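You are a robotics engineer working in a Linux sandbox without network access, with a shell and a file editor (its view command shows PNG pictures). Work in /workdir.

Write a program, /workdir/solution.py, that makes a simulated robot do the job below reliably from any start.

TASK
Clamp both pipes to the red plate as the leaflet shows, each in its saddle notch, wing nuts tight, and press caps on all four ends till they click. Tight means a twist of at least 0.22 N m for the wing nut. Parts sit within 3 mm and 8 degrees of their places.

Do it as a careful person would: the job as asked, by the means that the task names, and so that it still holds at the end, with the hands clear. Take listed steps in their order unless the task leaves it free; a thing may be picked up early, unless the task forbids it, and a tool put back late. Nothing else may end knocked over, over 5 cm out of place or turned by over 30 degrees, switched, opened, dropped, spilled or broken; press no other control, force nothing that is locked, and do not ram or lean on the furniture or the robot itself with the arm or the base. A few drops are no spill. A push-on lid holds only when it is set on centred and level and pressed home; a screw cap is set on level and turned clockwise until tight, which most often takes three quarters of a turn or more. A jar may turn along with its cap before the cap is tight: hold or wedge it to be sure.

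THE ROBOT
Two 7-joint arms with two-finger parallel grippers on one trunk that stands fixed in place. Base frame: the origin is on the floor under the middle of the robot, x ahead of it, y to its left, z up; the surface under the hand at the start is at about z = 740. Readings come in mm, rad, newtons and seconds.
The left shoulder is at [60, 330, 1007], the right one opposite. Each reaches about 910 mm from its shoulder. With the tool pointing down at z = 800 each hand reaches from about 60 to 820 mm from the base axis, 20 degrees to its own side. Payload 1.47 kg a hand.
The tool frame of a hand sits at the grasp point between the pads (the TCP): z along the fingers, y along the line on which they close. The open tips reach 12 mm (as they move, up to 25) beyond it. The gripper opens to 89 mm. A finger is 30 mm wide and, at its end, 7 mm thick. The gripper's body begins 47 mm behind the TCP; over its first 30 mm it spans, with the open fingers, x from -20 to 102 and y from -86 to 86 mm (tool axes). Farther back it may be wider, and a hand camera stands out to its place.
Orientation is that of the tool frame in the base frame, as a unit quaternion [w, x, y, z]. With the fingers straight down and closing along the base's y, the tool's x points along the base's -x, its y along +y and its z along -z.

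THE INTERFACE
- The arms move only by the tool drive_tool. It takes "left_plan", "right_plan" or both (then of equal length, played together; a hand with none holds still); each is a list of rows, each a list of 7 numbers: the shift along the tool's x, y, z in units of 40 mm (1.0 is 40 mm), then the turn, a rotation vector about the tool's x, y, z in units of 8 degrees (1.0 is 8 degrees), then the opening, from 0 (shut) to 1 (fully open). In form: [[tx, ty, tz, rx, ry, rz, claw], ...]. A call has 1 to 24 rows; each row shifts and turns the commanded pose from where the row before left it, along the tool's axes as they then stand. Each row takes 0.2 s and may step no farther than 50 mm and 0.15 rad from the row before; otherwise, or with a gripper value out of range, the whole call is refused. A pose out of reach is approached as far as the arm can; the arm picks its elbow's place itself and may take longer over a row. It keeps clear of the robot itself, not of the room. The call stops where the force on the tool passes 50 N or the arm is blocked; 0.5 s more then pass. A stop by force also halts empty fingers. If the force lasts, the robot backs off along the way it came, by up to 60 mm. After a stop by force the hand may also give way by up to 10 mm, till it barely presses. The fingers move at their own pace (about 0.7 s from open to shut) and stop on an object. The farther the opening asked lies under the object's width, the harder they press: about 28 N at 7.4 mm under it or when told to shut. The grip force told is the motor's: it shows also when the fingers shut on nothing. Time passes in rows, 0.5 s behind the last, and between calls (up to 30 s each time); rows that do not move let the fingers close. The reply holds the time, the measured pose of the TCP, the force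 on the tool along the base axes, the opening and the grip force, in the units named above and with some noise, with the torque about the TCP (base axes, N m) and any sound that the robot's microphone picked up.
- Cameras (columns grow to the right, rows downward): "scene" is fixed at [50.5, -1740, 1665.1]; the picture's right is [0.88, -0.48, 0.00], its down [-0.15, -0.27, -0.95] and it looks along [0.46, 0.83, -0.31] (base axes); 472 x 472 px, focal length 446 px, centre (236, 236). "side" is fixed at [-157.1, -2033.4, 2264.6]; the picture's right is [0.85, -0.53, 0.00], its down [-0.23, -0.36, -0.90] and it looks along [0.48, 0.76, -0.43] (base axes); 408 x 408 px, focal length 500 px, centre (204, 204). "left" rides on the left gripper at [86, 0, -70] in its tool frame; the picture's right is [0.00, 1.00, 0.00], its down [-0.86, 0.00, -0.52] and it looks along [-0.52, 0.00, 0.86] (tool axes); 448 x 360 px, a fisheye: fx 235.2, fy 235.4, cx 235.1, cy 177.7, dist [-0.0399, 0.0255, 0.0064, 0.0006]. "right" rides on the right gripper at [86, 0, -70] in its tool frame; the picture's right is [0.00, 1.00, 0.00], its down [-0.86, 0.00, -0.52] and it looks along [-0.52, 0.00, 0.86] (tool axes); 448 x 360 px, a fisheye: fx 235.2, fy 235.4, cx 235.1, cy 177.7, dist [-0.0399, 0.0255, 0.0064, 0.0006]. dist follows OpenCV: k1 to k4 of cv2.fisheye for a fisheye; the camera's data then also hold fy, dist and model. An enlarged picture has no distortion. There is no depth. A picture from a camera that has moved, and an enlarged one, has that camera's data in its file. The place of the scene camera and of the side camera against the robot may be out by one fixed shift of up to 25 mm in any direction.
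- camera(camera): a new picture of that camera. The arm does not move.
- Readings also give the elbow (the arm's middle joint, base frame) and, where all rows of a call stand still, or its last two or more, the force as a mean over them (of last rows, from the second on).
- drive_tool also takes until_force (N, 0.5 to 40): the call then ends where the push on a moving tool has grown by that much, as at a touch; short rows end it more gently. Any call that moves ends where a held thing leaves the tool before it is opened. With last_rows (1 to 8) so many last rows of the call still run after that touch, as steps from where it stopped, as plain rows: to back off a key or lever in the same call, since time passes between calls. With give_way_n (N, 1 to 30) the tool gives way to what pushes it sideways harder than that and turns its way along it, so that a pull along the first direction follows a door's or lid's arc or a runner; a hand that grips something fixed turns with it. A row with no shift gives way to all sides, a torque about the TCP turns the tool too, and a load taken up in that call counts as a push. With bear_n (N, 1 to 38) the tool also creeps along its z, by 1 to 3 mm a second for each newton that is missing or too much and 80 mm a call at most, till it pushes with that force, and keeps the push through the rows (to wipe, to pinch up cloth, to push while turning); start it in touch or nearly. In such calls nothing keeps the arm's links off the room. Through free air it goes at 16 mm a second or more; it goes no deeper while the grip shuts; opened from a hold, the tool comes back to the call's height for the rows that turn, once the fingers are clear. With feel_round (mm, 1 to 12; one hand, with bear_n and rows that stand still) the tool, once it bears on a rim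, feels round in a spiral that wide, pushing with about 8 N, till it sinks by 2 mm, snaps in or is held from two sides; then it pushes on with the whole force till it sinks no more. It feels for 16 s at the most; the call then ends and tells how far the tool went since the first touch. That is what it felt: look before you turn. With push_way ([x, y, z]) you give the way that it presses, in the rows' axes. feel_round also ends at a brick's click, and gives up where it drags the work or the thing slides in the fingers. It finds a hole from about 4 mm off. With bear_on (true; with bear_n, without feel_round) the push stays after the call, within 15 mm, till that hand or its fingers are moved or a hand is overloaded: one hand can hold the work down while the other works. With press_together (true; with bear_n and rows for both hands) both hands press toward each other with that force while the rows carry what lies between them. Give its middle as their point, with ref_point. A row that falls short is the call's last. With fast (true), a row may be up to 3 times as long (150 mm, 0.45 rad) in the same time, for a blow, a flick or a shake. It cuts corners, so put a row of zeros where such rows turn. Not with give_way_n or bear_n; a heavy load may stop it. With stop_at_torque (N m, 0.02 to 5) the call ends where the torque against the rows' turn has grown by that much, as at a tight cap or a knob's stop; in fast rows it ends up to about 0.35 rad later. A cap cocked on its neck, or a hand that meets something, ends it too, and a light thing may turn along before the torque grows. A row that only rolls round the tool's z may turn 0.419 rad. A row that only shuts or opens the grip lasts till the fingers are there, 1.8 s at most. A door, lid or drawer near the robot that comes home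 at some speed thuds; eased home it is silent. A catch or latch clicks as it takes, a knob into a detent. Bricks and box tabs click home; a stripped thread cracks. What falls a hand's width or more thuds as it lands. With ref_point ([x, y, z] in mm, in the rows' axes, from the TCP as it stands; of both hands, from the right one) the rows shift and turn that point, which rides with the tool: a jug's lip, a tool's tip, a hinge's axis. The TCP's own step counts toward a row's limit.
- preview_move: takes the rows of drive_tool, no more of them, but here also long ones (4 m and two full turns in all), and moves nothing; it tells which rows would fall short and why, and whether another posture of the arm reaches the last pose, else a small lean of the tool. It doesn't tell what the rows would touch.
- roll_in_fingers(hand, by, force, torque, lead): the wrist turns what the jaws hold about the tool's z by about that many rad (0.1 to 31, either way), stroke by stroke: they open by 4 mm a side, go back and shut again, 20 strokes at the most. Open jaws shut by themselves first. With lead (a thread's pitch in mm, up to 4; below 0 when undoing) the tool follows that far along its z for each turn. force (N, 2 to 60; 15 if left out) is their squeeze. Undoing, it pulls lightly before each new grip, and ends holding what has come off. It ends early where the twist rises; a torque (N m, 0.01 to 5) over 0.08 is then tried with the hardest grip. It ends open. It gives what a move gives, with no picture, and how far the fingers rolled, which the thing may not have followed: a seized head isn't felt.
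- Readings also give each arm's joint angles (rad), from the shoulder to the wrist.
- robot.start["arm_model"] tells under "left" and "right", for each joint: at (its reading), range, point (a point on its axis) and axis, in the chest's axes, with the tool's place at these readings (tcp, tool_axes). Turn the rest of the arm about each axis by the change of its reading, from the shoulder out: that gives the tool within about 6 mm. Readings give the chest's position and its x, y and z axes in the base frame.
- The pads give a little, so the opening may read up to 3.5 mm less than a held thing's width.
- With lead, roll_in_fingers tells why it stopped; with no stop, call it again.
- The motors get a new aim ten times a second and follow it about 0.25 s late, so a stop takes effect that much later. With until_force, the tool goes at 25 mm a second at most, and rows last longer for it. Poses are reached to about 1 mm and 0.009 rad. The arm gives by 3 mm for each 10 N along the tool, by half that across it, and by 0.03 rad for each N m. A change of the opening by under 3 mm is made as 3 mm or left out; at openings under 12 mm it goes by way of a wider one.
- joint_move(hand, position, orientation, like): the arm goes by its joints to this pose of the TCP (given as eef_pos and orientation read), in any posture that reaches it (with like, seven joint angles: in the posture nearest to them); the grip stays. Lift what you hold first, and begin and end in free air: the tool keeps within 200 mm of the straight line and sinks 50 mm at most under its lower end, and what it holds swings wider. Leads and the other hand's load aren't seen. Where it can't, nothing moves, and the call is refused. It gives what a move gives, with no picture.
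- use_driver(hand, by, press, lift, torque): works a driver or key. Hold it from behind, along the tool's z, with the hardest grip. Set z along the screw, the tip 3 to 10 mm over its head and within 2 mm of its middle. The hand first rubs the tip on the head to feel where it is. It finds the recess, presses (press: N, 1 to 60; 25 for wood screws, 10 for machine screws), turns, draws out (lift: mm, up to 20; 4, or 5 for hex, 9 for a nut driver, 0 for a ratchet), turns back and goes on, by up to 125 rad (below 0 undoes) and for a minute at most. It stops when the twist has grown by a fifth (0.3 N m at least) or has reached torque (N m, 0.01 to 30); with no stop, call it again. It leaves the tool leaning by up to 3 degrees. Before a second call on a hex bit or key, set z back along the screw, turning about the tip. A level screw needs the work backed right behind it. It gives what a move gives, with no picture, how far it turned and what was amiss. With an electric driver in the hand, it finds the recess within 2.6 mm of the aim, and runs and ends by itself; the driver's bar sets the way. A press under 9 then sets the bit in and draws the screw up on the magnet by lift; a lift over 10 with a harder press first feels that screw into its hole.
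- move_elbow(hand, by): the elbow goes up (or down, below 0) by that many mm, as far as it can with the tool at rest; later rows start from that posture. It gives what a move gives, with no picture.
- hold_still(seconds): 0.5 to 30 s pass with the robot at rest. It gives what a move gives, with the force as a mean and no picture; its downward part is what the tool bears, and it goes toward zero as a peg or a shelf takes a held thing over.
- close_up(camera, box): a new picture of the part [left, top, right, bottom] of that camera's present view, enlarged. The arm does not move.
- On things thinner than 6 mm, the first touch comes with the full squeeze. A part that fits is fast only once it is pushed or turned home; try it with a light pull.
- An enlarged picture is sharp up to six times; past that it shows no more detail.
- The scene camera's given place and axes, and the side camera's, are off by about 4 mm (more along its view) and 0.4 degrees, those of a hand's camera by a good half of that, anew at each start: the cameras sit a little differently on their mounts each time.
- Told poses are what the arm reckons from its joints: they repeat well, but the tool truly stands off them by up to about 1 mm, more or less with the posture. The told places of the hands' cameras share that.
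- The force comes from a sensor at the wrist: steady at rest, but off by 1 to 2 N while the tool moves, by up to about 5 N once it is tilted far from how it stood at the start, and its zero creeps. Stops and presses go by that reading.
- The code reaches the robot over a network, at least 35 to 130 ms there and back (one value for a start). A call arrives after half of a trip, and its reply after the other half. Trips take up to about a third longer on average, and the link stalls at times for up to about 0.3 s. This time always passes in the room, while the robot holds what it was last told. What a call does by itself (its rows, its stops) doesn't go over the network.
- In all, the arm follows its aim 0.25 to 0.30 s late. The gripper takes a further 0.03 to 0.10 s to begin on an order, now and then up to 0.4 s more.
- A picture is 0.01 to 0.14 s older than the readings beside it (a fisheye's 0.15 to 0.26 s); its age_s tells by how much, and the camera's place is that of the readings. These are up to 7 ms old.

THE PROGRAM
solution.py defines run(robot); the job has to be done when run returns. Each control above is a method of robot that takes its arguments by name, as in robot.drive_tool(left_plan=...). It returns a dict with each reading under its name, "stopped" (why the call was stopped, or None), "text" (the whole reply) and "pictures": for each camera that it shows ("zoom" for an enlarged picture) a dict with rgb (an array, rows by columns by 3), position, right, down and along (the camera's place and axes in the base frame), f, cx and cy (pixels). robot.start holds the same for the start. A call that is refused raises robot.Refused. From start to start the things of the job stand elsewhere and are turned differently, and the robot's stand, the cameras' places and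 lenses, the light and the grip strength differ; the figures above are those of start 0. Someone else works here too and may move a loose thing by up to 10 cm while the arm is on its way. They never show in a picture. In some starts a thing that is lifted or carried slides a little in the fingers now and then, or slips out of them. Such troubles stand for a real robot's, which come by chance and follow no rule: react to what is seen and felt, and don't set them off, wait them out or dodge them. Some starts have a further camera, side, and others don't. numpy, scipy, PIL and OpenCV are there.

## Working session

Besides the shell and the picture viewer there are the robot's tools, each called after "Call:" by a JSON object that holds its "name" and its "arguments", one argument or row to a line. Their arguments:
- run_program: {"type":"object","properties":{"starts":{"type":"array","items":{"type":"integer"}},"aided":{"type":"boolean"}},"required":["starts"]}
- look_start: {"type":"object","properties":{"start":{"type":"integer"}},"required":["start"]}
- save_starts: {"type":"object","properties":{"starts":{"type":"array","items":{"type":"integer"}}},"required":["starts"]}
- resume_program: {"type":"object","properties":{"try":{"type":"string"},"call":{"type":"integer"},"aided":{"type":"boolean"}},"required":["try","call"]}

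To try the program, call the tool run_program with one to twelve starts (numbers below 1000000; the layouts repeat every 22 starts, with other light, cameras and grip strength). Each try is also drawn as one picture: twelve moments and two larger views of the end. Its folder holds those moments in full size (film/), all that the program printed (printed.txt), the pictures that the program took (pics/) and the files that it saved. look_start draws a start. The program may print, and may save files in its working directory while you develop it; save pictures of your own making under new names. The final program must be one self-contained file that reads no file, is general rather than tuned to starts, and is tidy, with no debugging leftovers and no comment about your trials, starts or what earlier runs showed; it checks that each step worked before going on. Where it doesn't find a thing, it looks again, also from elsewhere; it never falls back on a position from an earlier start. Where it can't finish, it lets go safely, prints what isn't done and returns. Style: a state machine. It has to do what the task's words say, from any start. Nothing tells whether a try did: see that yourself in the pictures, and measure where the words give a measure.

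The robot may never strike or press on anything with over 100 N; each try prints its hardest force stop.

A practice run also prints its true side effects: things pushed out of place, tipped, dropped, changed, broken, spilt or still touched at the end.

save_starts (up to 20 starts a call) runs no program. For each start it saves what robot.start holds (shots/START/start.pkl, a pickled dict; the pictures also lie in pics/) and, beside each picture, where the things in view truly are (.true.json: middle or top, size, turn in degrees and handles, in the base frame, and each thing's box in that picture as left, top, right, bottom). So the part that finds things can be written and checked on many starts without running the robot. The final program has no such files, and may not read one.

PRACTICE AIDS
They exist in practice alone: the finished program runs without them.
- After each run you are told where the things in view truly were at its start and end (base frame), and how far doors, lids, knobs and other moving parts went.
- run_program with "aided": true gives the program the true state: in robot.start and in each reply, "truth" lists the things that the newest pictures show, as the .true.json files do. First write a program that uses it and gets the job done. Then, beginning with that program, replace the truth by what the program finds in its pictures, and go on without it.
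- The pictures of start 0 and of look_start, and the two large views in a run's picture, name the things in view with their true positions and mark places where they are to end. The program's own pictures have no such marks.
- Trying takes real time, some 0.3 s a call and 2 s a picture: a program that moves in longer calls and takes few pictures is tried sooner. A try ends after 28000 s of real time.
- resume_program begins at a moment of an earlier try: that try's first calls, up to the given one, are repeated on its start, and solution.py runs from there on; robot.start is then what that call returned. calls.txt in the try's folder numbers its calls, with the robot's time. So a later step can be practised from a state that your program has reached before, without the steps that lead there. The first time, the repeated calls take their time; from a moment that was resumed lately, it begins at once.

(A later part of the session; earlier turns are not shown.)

```bash
cd /workdir; cat src/b_vision.py
```

```text
# ---------------------------------------------------------------- pictures

class View:
    """A picture of a hand camera, with the hand's pose and opening at that moment."""

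    def __init__(self, picture, arm):
        self.arm = arm
        self.opening = arm.opening
        self.rgb = np.asarray(picture['rgb'])
        self.size = np.array(self.rgb.shape[1::-1])
        self.focal = np.array([picture['f'], picture.get('fy', picture['f'])])
        self.centre = np.array([picture['cx'] - 0.3, picture['cy'] - 0.4])
        self.bend = picture['dist'] if picture.get('model') == 'fisheye' else None
        u, _, vt = np.linalg.svd(np.c_[picture['right'], picture['down'], picture['along']])
        told = shift(*picture['position'])
        told[:3, :3] = u @ vt
        self.tool = told @ inv(MOUNT)
        self.layers = {}

    @property
    def pose(self):
        return self.tool @ self.arm.mount

    def pixels(self, points):
        """Where points given in the camera's frame show in the picture."""
        off_axis = np.maximum(np.hypot(points[:, 0], points[:, 1]), 1e-9)
        if self.bend is None:
            radius = off_axis / np.maximum(points[:, 2], 1e-3)
        else:
            angle = np.arctan2(off_axis, points[:, 2])
            radius = angle * np.polyval([*self.bend[::-1], 1], angle ** 2)
        return self.centre + self.focal * points[:, :2] * (radius / off_axis)[:, None]

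    def project(self, points):
        return self.pixels(carry(inv(self.pose), points))

    def shows(self, points, margin=3.0):
        """Which points lie in the picture and are not hidden by the gripper, grown by margin."""
        uv = self.project(points)
        seen = ((uv > 3) & (uv < self.size - 4)).all(axis=1)
        eye = at(self.arm.mount)
        rays = carry(inv(self.tool), points) - eye
        rays[rays == 0] = 1e-9
        for low, high in sight_boxes(self.opening):
            a, b = (low - margin - eye) / rays, (high + margin - eye) / rays
            enter, leave = np.minimum(a, b).max(axis=1), np.maximum(a, b).min(axis=1)
            seen &= (enter > leave) | (enter > 1) | (leave < 0)
        return seen

    def layer(self, colour):
        """How strongly each pixel shows the colour, in units of the table's brightness."""
        if colour not in self.layers:
            red, green, blue = cv2.split(self.balanced())
            strength = {'red': lambda: np.maximum(red - np.maximum(green, blue), 0),
                        'not red': lambda: -self.layer('red'),
                        'green': lambda: np.maximum(green - np.maximum(red, blue), 0),
                        'yellow': lambda: np.maximum(np.minimum(red, green) - blue, 0),
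                        'any': lambda: cv2.merge([red, green, blue]),
                        'steel': lambda: np.minimum(np.minimum(red, green), blue),
                        'light': lambda: np.maximum(np.maximum(red, green), blue),
                        'dark': lambda: -self.layer('light')}
            self.layers[colour] = strength[colour]()
        return self.layers[colour]

    def balanced(self):
        if 'all' not in self.layers:
            self.layers['all'] = cv2.GaussianBlur(self.rgb.astype(np.float32), (0, 0), 0.8) / self.arm.grey
        return self.layers['all']

    def mask(self, colour):
        """How surely each pixel has the colour, from 0 to 1."""
        light = self.layer('light') + 0.05
        if colour == 'paper':
            return ramp(self.balanced()[..., 0], 0.9, 1.5) * ramp(self.layer('steel') / light, 0.6, 0.75)
        low, high = {'red': (0.33, 0.48), 'green': (0.12, 0.25), 'yellow': (0.12, 0.25), 'cap': (0.45, 0.6)}[colour]
        return ramp(self.layer('yellow' if colour == 'cap' else colour) / light, low, high)


def ramp(values, zero, one):
    return np.clip((values - zero) / (one - zero), 0, 1)


def sample(image, uv):
    return ndimage.map_coordinates(image, [uv[..., 1], uv[..., 0]], order=1, mode='nearest')


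def silhouette(view, shape, seen):
    """Points on the shape's outline, in its own frame, and their outward normals in the picture.

    seen is the shape's pose in the camera's frame.
    """
    covered = np.zeros(view.rgb.shape[:2], np.uint8)
    points, normals = [np.zeros((0, 3))], [np.zeros((0, 2))]
    for solid in shape.solids:
        uv = np.clip(view.pixels(carry(seen, solid)), -3000, 3000)
        hull = cv2.convexHull(uv.astype(np.float32), clockwise=False, returnPoints=False)[:, 0]
        cv2.fillConvexPoly(covered, np.round(uv[hull] * 16).astype(np.int32), 1, shift=4)
        for a, b in zip(hull, np.roll(hull, -1)):
            along = uv[b] - uv[a]
            length = norm(along)
            if length > 1:
                count = max(1, int(length / 4))
                share = (np.arange(count)[:, None] + 0.5) / count
                points.append(solid[a] * (1 - share) + solid[b] * share)
                normals.append(np.tile([along[1] / length, -along[0] / length], (count, 1)))
    points, normals = np.vstack(points), np.vstack(normals)
    outside = view.pixels(carry(seen, points)) + 2 * normals
    keep = ((outside > 3) & (outside < view.size - 4)).all(axis=1) & (sample(covered, outside) == 0)
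    return points[keep], normals[keep]


def find_edges(image, uv, normals, reach):
    """For each point, where along its normal the image falls (a colour image: changes) most, and by how much."""
    steps = np.arange(-reach - 2, reach + 2.01, 0.5)
    line = uv[:, None] + steps[:, None] * normals[:, None]
    profiles = np.array([sample(channel, line) for channel in cv2.split(image)])
    falls = profiles[..., :-6] - profiles[..., 6:]
    fall = falls[0] if len(falls) == 1 else np.abs(falls).mean(axis=0)
    best = fall[:, 1:-1].argmax(axis=1) + 1
    before, peak, after = (fall[np.arange(len(uv)), best + k] for k in (-1, 0, 1))
    fine = np.clip(0.5 * (before - after) / np.minimum(before - 2 * peak + after, -1e-9), -1, 1)
    return steps[best + 3] + 0.5 * fine, peak


def align(sightings, placing, slack, reaches):
    """Find the parameters x that lay the outlines of shapes on the edges in pictures.

    sightings lists (view, shape), and placing(x) gives each shape's pose in its camera's frame.
    x starts at 0 and is held there within about slack; reaches are the mm searched in each round.
    Returns x and the share of the visible outline that lies on an edge.
    """
    slack = np.asarray(slack, float)
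    x = np.zeros(len(slack))

    def match(reach):
        found = []
        for (view, shape), seen in zip(sightings, placing(x)):
            points, normals = silhouette(view, shape, seen)
            if shape.colour == 'dark':
                keep = points[:, 2] > shape.corners[:, 2].max() - 27
            else:
                keep = view.shows(carry(view.pose @ seen, points), 0.7)
            points, normals = points[keep], normals[keep]
            uv = view.pixels(carry(seen, points))
            grain = carry(seen, points)[:, 2] / view.focal[0]
            span = max(1.5, reach / np.median(grain)) if keep.any() else 1.5
            offsets, contrast = find_edges(view.layer(shape.colour), uv, normals, min(span, 60))
            found.append((points, normals, uv + offsets[:, None] * normals, grain, contrast > 0.05))
        return found

    def misses(values, found):
        return np.concatenate([(((view.pixels(carry(seen, points)) - edges) * normals).sum(axis=1) * grain)
                               for (view, _), seen, (points, normals, edges, grain, _)
                               in zip(sightings, placing(values), found)])

    for reach in reaches:
        found = match(reach)
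        clear = np.concatenate([entry[4] for entry in found])
        if clear.sum() < 12:
            return x, 0.0
        spread = max(0.25, reach / 4)
        weight = np.sqrt(40 * len(sightings) / clear.sum()) / spread

        def cost(scaled):
            miss = misses(scaled * slack, found)[clear] / spread
            return np.r_[np.sign(miss) * np.sqrt(np.log1p(miss ** 2)) * weight * spread, scaled]

        x = least_squares(cost, x / slack, diff_step=None, max_nfev=12).x * slack
    found = match(1.5)
    clear = np.concatenate([entry[4] for entry in found])
    return x, float(np.mean(clear & (np.abs(misses(x, found)) < 0.6))) if len(clear) > 12 else 0.0


def fit(shapes, views, guess, slack, reaches=(6, 3, 1.5, 1), axes=np.eye(4)):
    """The pose near guess at which shapes match the views, and how well they do (0 to 1).

    slack is the doubt in its shift and turn along the given axes.
    """
    sightings = list(itertools.product(views, shapes))
    cameras = [inv(view.pose) for view, _ in sightings]
    local = inv(axes) @ guess

    def placing(x):
        pose = axes @ nudge(local, x)
        return [camera @ pose for camera in cameras]

    x, support = align(sightings, placing, slack, reaches)
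    return axes @ nudge(local, x), support


class Plan:
    """A view redrawn as a map of one level, seen from above; rows run along x, columns along y."""

    def __init__(self, view, level, low, high, cell):
        self.view, self.level, self.low, self.cell = view, level, np.asarray(low, float), cell
        xs, ys = np.meshgrid(np.arange(low[0], high[0], cell), np.arange(low[1], high[1], cell), indexing='ij')
        self.points = np.stack([xs, ys, np.full(xs.shape, level)], axis=-1)
        flat = self.points.reshape(-1, 3)
        self.uv = view.project(flat).reshape(*xs.shape, 2).astype(np.float32)
        sight = at(view.pose) - flat
        steep = np.hypot(sight[:, 0], sight[:, 1]) < 1.45 * sight[:, 2]
        self.valid = (view.shows(flat) & steep).reshape(xs.shape)

    def redraw(self, image):
        return cv2.remap(image, self.uv, None, cv2.INTER_LINEAR)

    def mask(self, colour):
        return self.redraw(self.view.mask(colour)) * self.valid

    def largest(self, mask):
        """The points of the mask's largest patch."""
        labels, count = ndimage.label(mask)
        return self.points[labels == 1 + np.bincount(labels.ravel(), minlength=2)[1:].argmax()]


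def recognise(view, colour, near, radius, shapes, rest, yaws, cell=1.0):
    """Lay the shapes, resting in the pose rest turned by each yaw, over the colour around near.

    rest has its true height. Returns the best score (1 is a perfect match) and its pose.
    """
    level = corners(shapes, rest)[:, 2].mean()
    half = int(np.abs(corners(shapes, rest) - (0, 0, level)).max() * 1.3 / cell + 8)
    plan = Plan(view, level, near[:2] - radius - half * cell, near[:2] + radius + half * cell, cell)
    mask, eye = plan.mask(colour).astype(np.float32), at(view.pose) - (*near[:2], 0)
    best = (-1.0, None)
    for yaw in yaws:
        inside = np.zeros((2 * half + 1,) * 2, np.uint8)
        for solid in (solid for shape in shapes for solid in shape.solids):
            sight = carry(turn(z=yaw) @ rest, solid) - eye
            flat = (eye + sight * (level - eye[2]) / sight[:, 2:])[:, 1::-1] / cell + half
            cv2.fillConvexPoly(inside, cv2.convexHull(np.round(flat * 16).astype(np.int32)), 1, shift=4)
        around = cv2.dilate(inside, np.ones((7, 7), np.uint8)) - inside
        score = cv2.matchTemplate(mask, (inside / inside.sum() - around / around.sum()).astype(np.float32), cv2.TM_CCORR)
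        row, column = np.unravel_index(score.argmax(), score.shape)
        if score.max() > best[0]:
            best = (float(score.max()), shift(*plan.points[row + half, column + half, :2]) @ turn(z=yaw) @ rest)
    return best
```

```bash
cd /workdir; cat src/c_arm.py
```

```text
# ---------------------------------------------------------------- an arm

class Arm:
    """One arm with its gripper and camera; aim is the pose that it was last sent to."""

    def __init__(self, robot, name):
        self.robot, self.name = robot, name
        self.side = 1 if name == 'left' else -1
        self.shoulder = np.array([60.0, self.side * 330.0])
        self.home = upright((380, self.side * 430, 1000), np.pi)
        self.reply = robot.start
        self.aim = self.measured()
        self.claw = 1.0
        self.mount = MOUNT
        self.grey = np.full(3, 110, np.float32)
        self.lens = View(robot.start['pictures'][name], self)
        self.plate = None
        self.parked = False
        self.partner = None     # the other arm, while it holds the same part and follows every move

    def reading(self, what):
        return np.asarray(self.reply[f'{self.name}_{what}'], float)

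    @property
    def opening(self):
        return float(self.reading('width'))

    @property
    def table(self):
        return at(self.plate)[2] - PLATE_HEIGHT

    def measured(self):
        pose = shift(*self.reading('eef_pos'))
        pose[:3, :3] = Rotation.from_quat(np.roll(self.reading('orientation'), -1)).as_matrix()
        return pose

    def posture(self, pose):
        """The tool's lean (a level rotation vector) and its yaw, unwrapped round the wrist's middle."""
        axis = np.cross([0, 0, -1], pose[:3, 2])
        lean = axis / max(norm(axis), 1e-9) * np.arccos(np.clip(-pose[2, 2], -1, 1))
        middle = self.easy_yaw(carry(pose, (0, 0, -250)))
        return lean, middle + wrap(heading(turn(*-lean) @ pose) - middle)

    def easy_yaw(self, point):
        """The yaw at which the wrist is in the middle of its travel."""
        x, y = point[:2] - self.shoulder
        return np.pi + np.arctan2(y, x)

    def twist(self, pose):
        return self.posture(pose)[1] - self.easy_yaw(carry(pose, (0, 0, -250)))

    def strain(self, pose):
        """How near the pose lies to the limits of the arm's reach and the wrist's travel; 1 is at a limit."""
        wrist = carry(pose, (0, 0, -250))
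        reach = norm(wrist - (*self.shoulder, 1007))
        return max((reach - 595) / 100, (330 - reach) / 100, (abs(self.twist(pose)) / DEG - 90) / 60, 0)

    def within_reach(self, pose):
        """The pose, drawn toward the shoulder as far as it takes."""
        while self.strain(pose) > 0.8 and norm(at(pose)[:2] - self.shoulder) > 450:
            pose = shift(*0.01 * (self.shoulder - at(pose)[:2])) @ pose
        return pose

    def figures(self, pose):
        return np.r_[at(pose), np.hstack(self.posture(pose))]

    def between(self, start, goal, count):
        """So many poses that lead evenly from start to goal, the way round that the wrist can go."""
        return [shift(*q[:3]) @ turn(*q[3:6]) @ turn(z=q[6]) @ DOWN
                for q in np.linspace(self.figures(start), self.figures(goal), count + 1)[1:]]

    def path(self, goals, step):
        """Poses from the aim through the goals, each within one row of the one before."""
        poses = [self.aim]
        for goal in goals:
            way = self.figures(goal) - self.figures(poses[-1])
            swing = (norm(way[3:6]) + abs(way[6])) / (0.05 if self.partner else 0.14)
            poses += self.between(poses[-1], goal, int(max(norm(way[:3]) / step, swing)) + 1)
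        return poses

    def rows(self, poses):
        steps = [inv(a) @ b for a, b in zip(poses, poses[1:])]
        return [[*map(float, at(step) / 40), *map(float, rotvec(step) / (8 * DEG)), self.claw] for step in steps]

    def follow(self, poses, **options):
        """Drive along poses that begin at the aim. Returns whether it got through without a stop."""
        paths = {self: poses}
        if self.partner:
            paths[self.partner] = [pose @ inv(self.aim) @ self.partner.aim for pose in poses]
        for first in range(0, len(poses) - 1, 24):
            legs = {arm: path[first:first + 25] for arm, path in paths.items()}
            reply = self.robot.drive_tool(**{f'{arm.name}_plan': arm.rows(leg) for arm, leg in legs.items()}, **options)
            for arm, leg in legs.items():
                arm.reply, arm.parked = reply, False
                arm.aim = arm.measured() if reply['stopped'] else leg[-1]
            if reply['stopped']:
                return False
        return True

    def move(self, *goals, step=45.0, opening=None):
        """Go through free air."""
        if opening is not None:
            self.claw = min(1.0, opening / FULL_OPENING)
        if not self.follow(self.path(goals, step) + [goals[-1]] * 2):
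            raise Trouble(f'the {self.name} arm was stopped: {self.reply["stopped"]}')
        for arm in filter(None, (self, self.partner)):
            if gap(arm.aim, arm.measured())[0] > 2:
                arm.rest()
            distance, angle = gap(arm.aim, arm.measured())
            if distance > 4 or angle > 2 * DEG:
                arm.aim = arm.measured()
                raise Trouble(f'the {arm.name} arm fell short by {distance:.0f} mm and {angle / DEG:.0f} degrees')

    def reaches(self, *goals):
        """Whether the arm could go through the goals from where it stands."""
        reply = self.robot.preview_move(**{f'{self.name}_plan': self.rows([self.aim] + [
            pose for start, goal in zip((self.aim, *goals), goals) for pose in self.between(start, goal, 3)])})
        return f'{self.name} hand would fall short' not in reply

    def feel(self, way, force, step=2.0):
        """Move by way until the push grows by force. Returns the part of the way that is left."""
        start, way = self.aim, np.asarray(way, float)
        if self.follow(self.path([shift(*way) @ start], step), until_force=force):
            return 0.0
        gone = (at(self.aim) - at(start)) @ way / norm(way)
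        self.aim = shift(*(way * gone / norm(way))) @ start
        return norm(way) - gone

    def grip(self, opening):
        """Drive the fingers to the opening, or until they hold something; returns the opening read."""
        self.claw = min(1.0, opening / FULL_OPENING)
        self.follow([self.aim] * 2)
        return self.opening

    def rest(self, seconds=0.5):
        self.reply = self.robot.hold_still(seconds=seconds)

    def holds(self, width):
        """Whether the fingers press on something that wide."""
        return self.reading('grasp_force') > 6 and -4 < self.opening - width < 2.5

    def unwind(self):
        """Go home by the joints, into a posture from which the whole table is reached."""
        self.reply = self.robot.joint_move(hand=self.name, position=at(self.home).tolist(), orientation=[0, 1, 0, 0],
                                           like=[0, -0.34, 0, 2.35, 0, 1.14, 0])
        self.aim, self.parked = self.measured(), True

    def look(self):
        return self.noted(self.robot.camera(camera=self.name)['pictures'][self.name])

    def zoom(self, points, margin=8.0):
        """An enlarged picture of the points and so many mm around them."""
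        seen = carry(inv(self.aim @ self.mount), points)
        uv = self.lens.pixels(seen)
        half = max(np.ptp(uv, axis=0).max() / 2 + margin * self.lens.focal[0] / norm(seen.mean(axis=0)), 38)
        middle = np.clip((uv.min(axis=0) + uv.max(axis=0)) / 2, 0, self.lens.size)
        box = np.r_[np.maximum(middle - half, 0), np.minimum(middle + half, self.lens.size)]
        return self.noted(self.robot.close_up(camera=self.name, box=[int(v) for v in box])['pictures']['zoom'])

    def noted(self, picture):
        """A picture tells the tool's pose finely, so the aim is drawn toward it."""
        view = View(picture, self)
        self.aim = nudge(self.aim, 0.5 * np.r_[at(view.tool) - at(self.aim), rotvec(view.tool @ inv(self.aim))])
        return view
```

```bash
cd /workdir; cat src/d_kinds.py
```

```text
# ---------------------------------------------------------------- the kinds of parts

def over_plate(plate, point, margin=0.0):
    return bool((np.abs(carry(inv(plate), point)[:2]) < np.array([87.6, 135.1]) + margin).all())


def patches(plan, mask, area):
    """The middles of the mask's patches of about that area; a patch of two or three times as much is split."""
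    labels, count = ndimage.label(mask > 0.5)
    shares = np.bincount(labels.ravel(), minlength=count + 1) * plan.cell ** 2 / area
    middles = []
    for label in 1 + np.flatnonzero((shares[1:] > 0.3) & (shares[1:] < 3.5)):
        points = plan.points[labels == label]
        along = points @ np.linalg.eigh(np.cov(points.T))[1][:, -1]
        pieces = np.array_split(points[along.argsort()], max(1, int(shares[label] + 0.25)))
        middles += [piece.mean(axis=0) for piece in pieces]
    return middles


def along_sight(view, point, level):
    """Where the view's line of sight through the point meets the level."""
    eye = at(view.pose)
    return eye + (point - eye) * (level - eye[2]) / (point[2] - eye[2])


def bearing(vector):
    return np.arctan2(vector[1], vector[0])


class Kind:
    """What a kind of part looks like, how it comes to rest and where it can be gripped."""

    name = ''
    shapes = []
    colour = ''
    area = 0.0
    rests = [(np.eye(4), np.pi)]    # poses on a level surface, each with the turn after which it looks the same
    least_score = 0.6
    spacing = 25.0                  # the least distance between two such parts
    view_height, view_ahead = 170.0, 25.0       # where the camera goes for a close look

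    def __init__(self):
        self.cloud = wireframe([solid for shape in self.shapes for solid in shape.solids])
        self.marks = self.shapes                # the shapes whose outline is sharp against the table
        self.telling = corners(self.shapes)     # what has to show for the part to be spotted

    def ground(self, view, point):
        """The point of the plate or the table on which a thing seen at the point would lie."""
        plate, table = view.arm.plate, view.arm.table
        level = at(plate)[2] if over_plate(plate, along_sight(view, point, at(plate)[2]), -2) else table
        return along_sight(view, point, level + 8) - (0, 0, 8)

    def spot(self, plan):
        """Rough poses of such parts in the plan, each with a score."""
        found = []
        for middle in patches(plan, plan.mask(self.colour), self.area):
            ground = self.ground(plan.view, middle)
            found.append(max((recognise(plan.view, self.colour, ground, 14, self.shapes, raised(rest, ground[2]),
                                        np.arange(0, period, 10 * DEG)) for rest, period in self.rests),
                             key=lambda entry: entry[0]))
        return [(score, pose) for score, pose in found if score > self.least_score]

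    def seats(self, place, pose):
        """The poses at the place that a part which now lies in that pose can be brought to."""
        return [place, place @ turn(z=np.pi)]


class Saddle(Kind):
    colour = 'green'
    area = 2500.0

    def __init__(self, name, notches_up):
        self.name, self.notches_up = name, notches_up
        self.shapes = [saddle_shape().moved(np.eye(4) if notches_up else shift(z=SADDLE_HEIGHT) @ turn(y=np.pi))]
        super().__init__()

    def stripes(self, view, pose):
        """How unevenly the top is lit along its length: notches show as stripes."""
        along = np.linspace(-28, 28, 57)
        lines = [carry(pose, np.c_[np.full(57, x), along, np.full(57, 12.0)]) for x in (-8, 8)]
        light = np.mean([sample(view.layer('light'), view.project(line)) for line in lines], axis=0)
        return np.std(light - np.polyval(np.polyfit(along, light, 2), along)) / light.mean()

    def spot(self, plan):
        return [(score, pose) for score, pose in super().spot(plan)
                if (self.stripes(plan.view, pose) > 0.027) == self.notches_up]

    def grips(self, pose):
        top, yaw = carry(pose, (0, 0, SADDLE_HEIGHT)), heading(pose)
        ends = [grasp(top, yaw + flip, 67.7, 11, offset, cost=abs(offset) / 5)
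                for flip in (0, np.pi) for offset in (0, -9, 9)]
        return ends + [grasp(top, yaw + flip, 30.2, 11 if self.notches_up else 5.5, offset, cost=1 + abs(offset) / 5)
                       for flip in (-np.pi / 2, np.pi / 2) for offset in (0, -10, 10, -20, 20)]


class Nut(Kind):
    name = 'wing nut'
    shapes = [nut_shape()]
    colour = 'yellow'
    area = 420.0
    rests = [(shift(z=7.8) @ turn(y=93 * DEG) @ shift(z=-10), 2 * np.pi), (np.eye(4), np.pi)]
    least_score = 0.45
    spacing = 16.0

    @staticmethod
    def stands(pose):
        return pose[2, 2] > 0.8

    def grips(self, pose):
        if self.stands(pose):
            return [grasp(carry(pose, (0, 0, 20)), heading(pose) + flip, 4.4, 7) for flip in (0, np.pi)]
        yaw, outline = bearing(pose[:3, 2]) + np.pi, self.shapes[0].corners * (0, 1, 1)
        grips = [grasp(carry(pose, (0, 0, 10)), yaw + flip, 20, 5.5, offset, cost=3 + abs(offset) / 5)
                 for flip in (-np.pi / 2, np.pi / 2) for offset in (0, -9, 9)]
        for skew in np.array([0, 12, -12, 24, -24, 55, -55, 72, -72]) * DEG:
            across, along = np.array([0, np.cos(skew), np.sin(skew)]), np.array([0, -np.sin(skew), np.cos(skew)])
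            a, b = outline[np.argsort(outline @ across)[[0, -1]]]
            stagger = abs((b - a) @ along) / 2
            grips += [grasp(carry(pose, (a + b) / 2), bearing(pose[:3, :3] @ along) + flip, (b - a) @ across, 5.3, offset,
                            cost=abs(offset + 5) / 5 + stagger)
                      for flip in (np.pi, 0) for offset in (-5, -10, 3, 7, 11) if abs(offset) + stagger < 13.5]
        return grips

    def seats(self, place, pose):
        return [place @ turn(z=yaw * DEG) for yaw in range(0, 360, 45)] if self.stands(pose) else []


class Cap(Kind):
    """Its frame lies in its middle, with x toward the open end."""

    name = 'cap'
    shapes = [Shape('yellow', [carry(ALONG_X, rod(10.5, -10, 10))])]
    colour = 'cap'
    area = 480.0
    rests = [(shift(z=17), np.pi)]

    def grips(self, pose):
        return [grasp(at(pose), heading(pose) + flip, 21, 4.5, offset) for flip, offset in ((0, -11), (np.pi, 11))]

    def seats(self, place, pose):
        return [place]


class Cover(Kind):
    name = 'cover plate'
    shapes = [Shape('any', [slab(15, 34.3, 0, COVER_HEIGHT)])]

    def spot(self, plan):
        """Steel may look like the table, so a cover is found by its dark hole and its straight edges."""
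        view = plan.view
        light = np.log(plan.redraw(view.layer('light')) + 0.02)
        hole = cv2.GaussianBlur(light, (0, 0), 7 / plan.cell) - cv2.GaussianBlur(light, (0, 0), 2 / plan.cell)
        peaks = (hole == ndimage.maximum_filter(hole, 9)) & (hole > 0.15) & plan.valid
        coloured = np.maximum.reduce([view.mask(colour) for colour in ('red', 'green', 'yellow')])
        found = []
        for point in plan.points[peaks]:
            wood = sample(view.mask('yellow'), view.project(point + np.r_[ring(22), ring(30)])).mean() > 0.04
            top = along_sight(view, point, view.arm.table + 18 if wood else self.ground(view, point)[2] + COVER_HEIGHT)
            rim = view.project(top + ring(10))
            shade = sample(view.layer('light'), np.r_[view.project([top]), rim])
            if sample(coloured, rim).mean() < 0.15 and shade[0] < 0.8 * shade[1:].min():
                poses = [shift(*top) @ turn(z=yaw) @ shift(z=-COVER_HEIGHT) for yaw in np.arange(0, 180, 3) * DEG]
                found.append(max(((self.edged(view, pose), pose) for pose in poses), key=lambda entry: entry[0]))
        return [(score, pose) for score, pose in found if score > self.least_score]

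    def edged(self, view, pose):
        """How clearly the picture changes across the edges of a cover in that pose."""
        points = [(x, y, COVER_HEIGHT) for x in (-15, 15) for y in np.linspace(-30, 30, 11)]
        points += [(x, y, COVER_HEIGHT) for y in (-34.3, 34.3) for x in np.linspace(-11, 11, 4)]
        outward = np.array(points) * (np.abs(points) >= (15, 34, np.inf)) / (15, 34.3, 1)
        shades = np.array([[sample(channel, view.project(carry(pose, points + outward * offset)))
                            for channel in cv2.split(view.balanced())] for offset in (-3, -1, 1, 3)])
        return float(np.minimum(np.abs(shades[1:] - shades[0]).mean(axis=1).max(axis=0) / 0.25, 1).mean())

    def grips(self, pose):
        top = carry(pose, (0, 0, COVER_HEIGHT))
        return [grasp(top, heading(pose) + quarters * np.pi / 2, 30 if quarters % 2 else 68.6, depth,
                      cost=quarters % 2 + 2 * (6 - depth)) for quarters in range(4) for depth in (6, 3.7)]


class Pipe(Kind):
    spacing = 2000.0
    view_height, view_ahead = 270.0, 70.0

    def __init__(self, name, half_span, depth, bend, holds):
        self.name, self.half_span, self.depth, self.holds = name, half_span, depth, holds
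        self.shapes = pipe_shapes(half_span, depth, bend)
        super().__init__()
        self.marks = self.shapes[:1]
        self.telling = block((-10, 70), (-half_span - 16, half_span + 16), (0,))

    def hexagons(self, pose):
        return carry(pose, [(0, self.half_span, 0), (0, -self.half_span, 0)])

    def spot(self, plan):
        """A pipe is a pair of brass hexagons, the right way apart, with a shiny leg behind each."""
        view = plan.view
        brass = [along_sight(view, point, view.arm.table + 13) for point in patches(plan, plan.mask('yellow'), 450)]
        found = []
        for a, b in itertools.permutations(brass, 2):
            if abs(norm(b - a) - 2 * self.half_span) < 7:
                pose = (shift(*(a + b)[:2] / 2, view.arm.table + 11) @ turn(z=bearing(b - a) - np.pi / 2)
                        @ turn(y=3 / self.depth))
                found.append((min(self.shiny(view, pose, side) for side in (-1, 1)), pose))
        return [(score, pose) for score, pose in found if score > self.least_score]

    def shiny(self, view, pose, side):
        """The share of a leg that shows brighter than what lies beside it."""
        across = np.arange(-16, 17, 2.0)
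        points = carry(pose, [(x, side * self.half_span + y, 0) for x in np.linspace(15, 100, 10) for y in across])
        shade = sample(view.layer('steel'), view.project(points)).reshape(10, -1)
        seen = view.shows(points).reshape(10, -1).all(axis=1)
        shines = shade[:, 3:-3].max(axis=1) > 1.25 * np.maximum(shade[:, 0], shade[:, -1])
        return shines[seen].sum() / max(seen.sum(), 4)

    def grips(self, pose, sides=(1, -1)):
        return [grasp(carry(pose, (x, side * self.half_span, 0)), heading(pose) + np.pi, 16, 7, lean=lean * DEG, cost=cost)
                for side in sides for cost, x in enumerate(self.holds) for lean in (0, 15, 30)]

    def seats(self, place, pose):
        return [place]


LOWER, UPPER = Saddle('lower saddle', True), Saddle('upper saddle', False)
INNER, OUTER = Pipe('inner pipe', 65, 140, 30, (104,)), Pipe('outer pipe', 105, 180.6, 48, (110, 32))
COVER, NUT, CAP = Cover(), Nut(), Cap()
KINDS = (INNER, OUTER, LOWER, UPPER, COVER, CAP, NUT)


class Part:
    """A part in a pose, spotted from that far away; view is the close picture that it was measured in."""

    def __init__(self, kind, pose, distance=0.0):
        self.kind, self.pose, self.distance, self.view = kind, pose, distance, None

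    @property
    def cloud(self):
        return carry(self.pose, self.kind.cloud)

    @property
    def middle(self):
        return corners(self.kind.marks, self.pose).mean(axis=0)


Step = namedtuple('Step', 'kind place')

PIPE_PLACE = shift(-117.5, 0, 16.8)
STACK_TOP = 35.0
STEPS = ([Step(LOWER, raised(stud, PAD_TOP)) for stud in STUDS]
         + [Step(INNER, PIPE_PLACE), Step(OUTER, PIPE_PLACE)]
         + [Step(UPPER, raised(stud, STACK_TOP - COVER_HEIGHT - SADDLE_HEIGHT)) for stud in STUDS]
         + [Step(COVER, raised(stud, STACK_TOP - COVER_HEIGHT)) for stud in STUDS]
         + [Step(NUT, raised(stud, STUD_TOP)) for stud in STUDS]
         + [Step(CAP, PIPE_PLACE @ shift(-18, y)) for y in (105, 65, -65, -105)])
FINISHED_CLOUD = np.vstack([carry(step.place, step.kind.cloud) for step in STEPS])
```

```bash
cd /workdir; cat src/e_bench.py; cat src/f_plan.py
```

```text
# ---------------------------------------------------------------- the bench

TABLE_TINT = (0.9, 1.0, 1.06)
TRAVEL_HEIGHT = 125.0
LEAFLET_CLOUD = grid((0, 150), (-212, 212), 0, 6) @ [[1, 0, 260 / 150], [0, 1, 0], [0, 0, 1]]


def find_plate(view):
    """A rough pose of the plate from the red patch in the view; its size tells its height."""
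    level = 766.0
    for _ in range(2):
        plan = Plan(view, level, (350, -350), (850, 350), 2.0)
        patch = plan.largest(plan.mask('red') > 0.5)[:, :2].astype(np.float32)
        if len(patch) < 5000:
            return None
        middle, sides, angle = cv2.minAreaRect(patch)
        scale = 270.2 / max(sides)
        eye = at(view.pose)
        centre = eye + (np.r_[middle, level] - eye) * scale
        level = centre[2]
    if abs(min(sides) * scale - 177) > 10:
        return None
    return shift(*centre) @ turn(z=(angle * DEG + np.pi / 4) % (np.pi / 2) - np.pi / 4)


def find_leaflet(view):
    """The pose of the middle of the leaflet's foot, from the white margin along it."""
    margin = [Shape('paper', [block((0, 15), (-212, 212), (0,))])]
    score, foot = recognise(view, 'paper', carry(view.arm.plate, (150, 0, 0)), np.array([110, 250]), margin,
                            shift(z=view.arm.table), np.arange(-16, 17, 2) * DEG, 3.0)
    return foot if score > 0.15 else None


def calibrate(arm, plate):
    """Measure the plate and the camera's true seat on the hand, from pictures of the plate and the fingers."""
    views = []
    for twist in (130, 45, -45, -130):
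        point = carry(plate, (-20, 0, 175))
        arm.move(arm.within_reach(upright(point, arm.easy_yaw(point) + arm.side * twist * DEG)))
        views.append(arm.zoom(corners(PLATE, plate)))
    plate, _ = fit(PLATE, views[:1], plate, (10, 10, 10, 1e-6, 1e-6, 0.05), (12, 6, 3))
    arm.move(upright(carry(plate, (-60, arm.side * 330, 175)), np.pi))
    sightings = list(itertools.product(views, PLATE))
    for opening in (60, 25):
        arm.grip(opening)
        arm.rest()
        fingers = finger_shape(arm.opening)
        sightings.append((arm.zoom(carry(arm.aim, fingers.corners[fingers.corners[:, 2] > -5]), 12), fingers))

    def unpack(x):
        return MOUNT @ shift(*x[:3]) @ turn(*x[3:6]), nudge(plate, np.r_[x[6:9], 0, 0, x[9]])

    def placing(x):
        mount, pose = unpack(x)
        return [inv(mount) if shape.colour == 'dark' else inv(view.tool @ mount) @ pose for view, shape in sightings]

    x, support = align(sightings, placing, (4, 4, 6, 0.01, 0.01, 0.01, 10, 10, 10, 0.03), (8, 5, 3, 2, 1.2, 1))
    if support < 0.45:
        raise Trouble('the pictures of the plate and the fingers do not agree')
    arm.mount, arm.plate = unpack(x)


def off_sight(view, point, others):
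    """How near the line of sight through the point passes to the nearest of the others."""
    eye = at(view.pose)
    return np.linalg.norm(np.cross(others - eye, (point - eye) / norm(point - eye)), axis=1).min()


class Bench:
    """What is known to lie on the table, and the ways over it."""

    def __init__(self, robot):
        self.arms = self.left, self.right = Arm(robot, 'left'), Arm(robot, 'right')
        self.leaflet = None
        self.rack = np.zeros((0, 3))
        self.loose = []
        self.mounted = []

    @property
    def plate(self):
        return self.left.plate

    @property
    def table(self):
        return self.left.table

    def assembly(self):
        return np.vstack([carry(self.plate, PLATE_CLOUD), self.leaflet] + [part.cloud for part in self.mounted])

    def obstacles(self, besides=None):
        return np.vstack([self.assembly(), self.rack] + [part.cloud for part in self.loose if part is not besides])

    def parts(self, kind):
        return [part for part in self.loose if part.kind is kind]

    def free_spots(self, besides, room):
        """Points of the table with so much room round them, now and when the job is done."""
        spots = carry(self.plate, grid((-215, 60), (-480, 480), -PLATE_HEIGHT, 20))
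        taken = [self.obstacles(besides), carry(self.plate, FINISHED_CLOUD)]
        taken += [carry(pipe.pose, grid((0, 140), (-65, 65), 0, 20)) for pipe in self.parts(INNER) + self.parts(OUTER)]
        return spots[cKDTree(np.vstack(taken)[:, :2]).query(spots[:, :2])[0] > room]

    def acquaint(self, arm):
        """Let the arm find the plate and calibrate its camera."""
        for x, y, z in ((600, 110, 1070), (540, 0, 1040), (650, 220, 1060)):
            arm.move(arm.within_reach(upright((x, arm.side * y, z), np.pi)), opening=FULL_OPENING)
            view = arm.look()
            plan = Plan(view, 740, (400, -300), (700, 300), 4.0)
            arm.grey = np.float32(np.median(plan.redraw(view.rgb)[plan.valid & (plan.mask('red') < 0.1)], axis=0) / TABLE_TINT)
            view.layers.clear()
            plate = find_plate(view)
            if plate is not None:
                return calibrate(arm, plate)
        raise Trouble('the plate was not found')

    def locate_leaflet(self, arm):
        for x, y in ((-30, 0), (-60, 80), (0, -80)):
            point = carry(arm.plate, (x, y, 310))
            arm.move(arm.within_reach(upright(point, arm.easy_yaw(point) - arm.side * 130 * DEG)), opening=FULL_OPENING)
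            foot = find_leaflet(arm.look())
            if foot is not None:
                self.leaflet = carry(foot, LEAFLET_CLOUD)
                return
        raise Trouble('the leaflet was not found')

    def travel(self, arm, goal, load=None, opening=None):
        """Take the hand, and the points of its load, to the goal: over all parts and round the leaflet."""
        height = max(self.table + TRAVEL_HEIGHT, min(at(arm.aim)[2], at(goal)[2]))
        up, over = (at_height(pose, max(height, at(pose)[2])) for pose in (arm.aim, goal))
        poses, paper = arm.between(up, over, 12), cKDTree(self.leaflet)
        near = any(clearance(pose, FULL_OPENING, self.leaflet) < 12
                   or load is not None and paper.query(carry(pose, load))[0].min() < 15 for pose in poses)
        front = self.leaflet[:, 0].min() - 90
        detour = [shift(x=min(0, front - at(pose)[0])) @ pose for pose in (up, over)] if near else []
        arm.move(up, *detour, over, goal, step=45 if load is None else 30, opening=opening)

    def park(self, arm):
        if not arm.parked:
            self.travel(arm, arm.home)
            arm.unwind()

    def call(self, arm):
        """Make room for the arm."""
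        self.park(self.right if arm is self.left else self.left)

    def overlook(self, arm, point, height):
        """Bring the camera to that height over the point, with the hand on the robot's side of it."""
        self.call(arm)
        goal = arm.within_reach(upright((point[0] - 86, point[1], self.table + height - 70), np.pi))
        while clearance(goal, FULL_OPENING, self.leaflet) < 15:
            goal = shift(-10) @ goal
        self.travel(arm, goal, opening=FULL_OPENING)
        return arm.look()

    def survey(self, turn_number):
        """Look the whole table over; each turn does so from other places."""
        self.loose = []
        x, y = at(self.plate)[:2] + ((0, 0), (-40, 50), (30, -50))[turn_number % 3]
        for arm in sorted(self.arms, key=lambda arm: arm.parked):
            for ahead, aside in ((140, 130), (-40, 110), (-40, 370), (140, 370)):
                self.notice(self.overlook(arm, (x + ahead, y + arm.side * aside), 335))
        if not len(self.rack):
            self.rack = np.vstack([self.rack] + [carry(at_height(part.pose, self.table), grid((-31, 31), (-31, 31), 6.5, 5))
                                                 for part in self.parts(CAP) + self.parts(COVER)])

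    def notice(self, view, close=False):
        """Add the parts that show in the view; a close view also tells which ones are gone."""
        eye = at(view.pose)
        reach = 1.3 * (eye[2] - self.table)
        plan = Plan(view, self.table + 10, np.maximum(eye[:2] - reach, (230, -720)), eye[:2] + (reach / 3, reach), 1.5)
        if close:
            self.loose = [part for part in self.loose if norm((eye - part.middle)[:2]) > 0.6 * reach
                          or not view.shows(carry(part.pose, part.kind.telling), 8).all()]
        for kind in KINDS:
            for _, pose in sorted(kind.spot(plan), key=lambda entry: -entry[0]):
                hidden = not view.shows(carry(pose, kind.telling), 8).all()
                part = Part(kind, pose, norm(eye - at(pose)) + 300 * hidden)
                same = [other for other in self.loose if norm(other.middle - part.middle)
                        < (kind.spacing if other.kind is kind else min(kind.spacing, other.kind.spacing, 25))]
                if (all(type(other.kind) is type(kind) and part.distance < other.distance - 5 for other in same)
                        and off_sight(view, part.middle, self.lookalikes(kind)) > 14):
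                    self.loose = [other for other in self.loose if other not in same] + [part]
        others = cKDTree(self.lookalikes(NUT))
        self.loose = [part for part in self.loose if part.kind is not NUT or others.query(part.middle)[0] > 20]

    def lookalikes(self, kind):
        """Points on things that might be mistaken for a loose part of that kind."""
        points = [self.leaflet] + [carry(self.plate @ stud, block((0,), (0,), range(0, 50, 7))) for stud in STUDS]
        points += [part.middle for part in self.mounted]
        if kind is NUT:
            points += [part.middle + ring(14, -8, 8) for part in self.parts(CAP)]
        if kind in (NUT, CAP):
            points += [part.kind.hexagons(part.pose) for part in self.loose + self.mounted if part.kind in (INNER, OUTER)]
        return np.vstack(points)


# ---------------------------------------------------------------- choosing grips

# An arm's grip number index on a part, approached with the fingers slack wider than the part.
Hold = namedtuple('Hold', 'arm index slack cost')
# The holds to take a part with, the pose to bring it to, and the state that does so.
Move = namedtuple('Move', 'holds goal state')

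NUT_LEAN = 65 * DEG


def grip_of(hold, part):
    return part.kind.grips(part.pose)[hold.index]


def holds_for(bench, part, besides):
    """The holds that can be taken on the part without touching anything but besides, cheapest first."""
    obstacles, holds = bench.obstacles(besides), []
    for arm, (index, grip) in itertools.product(bench.arms, enumerate(part.kind.grips(part.pose))):
        far_leg = part.kind is OUTER and carry(inv(part.pose), at(grip.tool))[1] * arm.side < 0
        if arm.strain(grip.tool) < 1 and not far_leg:
            for slack in (14, 7):
                room = min(clearance(grip.tool, grip.width + extra, obstacles) for extra in (0, slack))
                if room > 0.8:
                    habit = 3 if part.view and part.view.arm is not arm else 0
                    cost = grip.cost + max(0, 6 - room) + (14 - slack) / 3 + 3 * arm.strain(grip.tool) + habit
                    holds.append(Hold(arm, index, slack, cost))
    return sorted(holds, key=lambda hold: hold.cost)


def cost_at(hold, part, goal, obstacles, least_room):
    """What it costs to bring the part to the goal with that hold; infinite where it cannot be done."""
    grip = grip_of(hold, part)
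    tool = goal @ inv(part.pose) @ grip.tool
    if hold.arm.strain(tool) > 1 or min(clearance(tool, grip.width + extra, obstacles) for extra in (0, 8)) < least_room:
        return np.inf
    return hold.cost + 3 * hold.arm.strain(tool)


def direct_move(bench, part, place, besides):
    """The best way from where the part lies straight to its place; the outer pipe takes both hands."""
    obstacles = bench.obstacles(besides)
    ways = sorted(((cost_at(hold, part, goal, obstacles, 0.2), hold, goal) for hold in holds_for(bench, part, besides)
                   for goal in part.kind.seats(hold.arm.plate @ place, part.pose)), key=lambda way: way[0])
    ways = [way for way in ways if way[0] < np.inf]
    if part.kind is OUTER:
        ways = [next((way for way in ways if way[1].arm is arm), None) for arm in bench.arms]
        return Move([way[1] for way in ways], ways[0][2], 'lay_pipe') if all(ways) else None
    state = {INNER: 'lay_pipe', NUT: 'start_nut', CAP: 'press_cap'}.get(part.kind, 'slip_on')
    return Move([ways[0][1]], ways[0][2], state) if ways else None


def landing(part, hold, spot, tool):
    """The pose in which the part touches the table at the spot, with the tool turned as given."""
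    pose = tool @ inv(grip_of(hold, part).tool) @ part.pose
    points = corners(part.kind.shapes, pose)
    return shift(*(spot - (*points.mean(axis=0)[:2], points[:, 2].min()))) @ pose


def stand_up_move(bench, nut):
    """A way to tip a lying nut onto its foot at a free spot, with the hand leaning far over."""
    obstacles, spots = bench.obstacles(nut), bench.free_spots(nut, 45)
    holds = [hold for hold in holds_for(bench, nut, nut) if grip_of(hold, nut).tool[:3, 0] @ nut.pose[:3, 2] > 0.99]
    for hold in holds[:4]:
        arm = hold.arm
        for spot in sorted(spots, key=lambda spot: abs(norm(spot[:2] - arm.shoulder) - 530)):
            for swing in (0, -20 * DEG, 20 * DEG):
                tool = turn(z=bearing(spot[:2] - arm.shoulder) + swing) @ turn(y=-NUT_LEAN) @ upright((0, 0, 0), np.pi)
                goal = landing(nut, hold, spot, tool)
                if (cost_at(hold, nut, goal, obstacles, 12) < np.inf and norm(spot[:2] - arm.shoulder) < 660
                        and lowest(goal @ inv(nut.pose) @ grip_of(hold, nut).tool, 38.6) > bench.table + 1):
                    return Move([hold], goal, 'set_down')
    return None


def lowest(tool, opening):
    return min(carry(tool, block(*box.T))[:, 2].min() for box in hand_boxes(opening))


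def relay_move(bench, part, place):
    """A way to a free spot; from there the part can go straight to the place, if one is given."""
    obstacles = bench.obstacles(part)
    spots = sorted(bench.free_spots(part, 50), key=lambda spot: norm(spot[:2] - (400, 0)))[:60:2]
    if place is not None and not any(over_plate(bench.plate, other.middle) for other in bench.loose):
        spots.insert(0, carry(bench.plate, (-45, 0, 0)))
    for hold, spot, yaw in itertools.product(holds_for(bench, part, part)[:3], spots, (np.pi, np.pi / 2, -np.pi / 2)):
        tool = grip_of(hold, part).tool
        goal = landing(part, hold, spot, turn(z=yaw - heading(tool)) @ tool)
        if cost_at(hold, part, goal, obstacles, 2) < np.inf and (
                place is None or direct_move(bench, Part(part.kind, goal), place, part)):
            return Move([hold], goal, 'set_down')
    return None


def slide_move(bench, pipe, place):
    """A way to slide a pipe over the table to where it can be taken to its place."""
    obstacles = bench.obstacles(pipe)
    tree = cKDTree(obstacles)
    room = min(8, tree.query(pipe.cloud)[0].min() - 1)
    ways = np.array([(x, y, 0, 0, 0, -share * heading(pipe.pose))
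                     for x in range(-90, 61, 15) for y in range(-120, 121, 15) for share in (0, 1)])
    for hold in holds_for(bench, pipe, pipe)[:2]:
        for way in sorted(ways, key=lambda way: norm(way * (1.5, 1, 0, 0, 0, 100))):
            goal, beyond = nudge(pipe.pose, way), nudge(pipe.pose, way * (1 + 12 / max(norm(way), 1)))
            if (all(tree.query(carry(nudge(pipe.pose, way * share), pipe.kind.cloud[::3]))[0].min() > room
                    for share in np.linspace(0.2, 1.2, 6)) and cost_at(hold, pipe, beyond, obstacles, 3) < np.inf
                    and all(direct_move(bench, Part(pipe.kind, pose), place, pipe) for pose in (goal, beyond))):
                return Move([hold], beyond, 'slide')
    return None


def choose_move(bench, part, place):
    """The next move that brings the part nearer to its place; a nut without a place is only set aside."""
    if part.kind is NUT and not NUT.stands(part.pose):
        return stand_up_move(bench, part) or relay_move(bench, part, None)
    if place is None:
        return relay_move(bench, part, None)
    indirect = slide_move if part.kind in (INNER, OUTER) else relay_move
    return direct_move(bench, part, place, part) or indirect(bench, part, place)
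```

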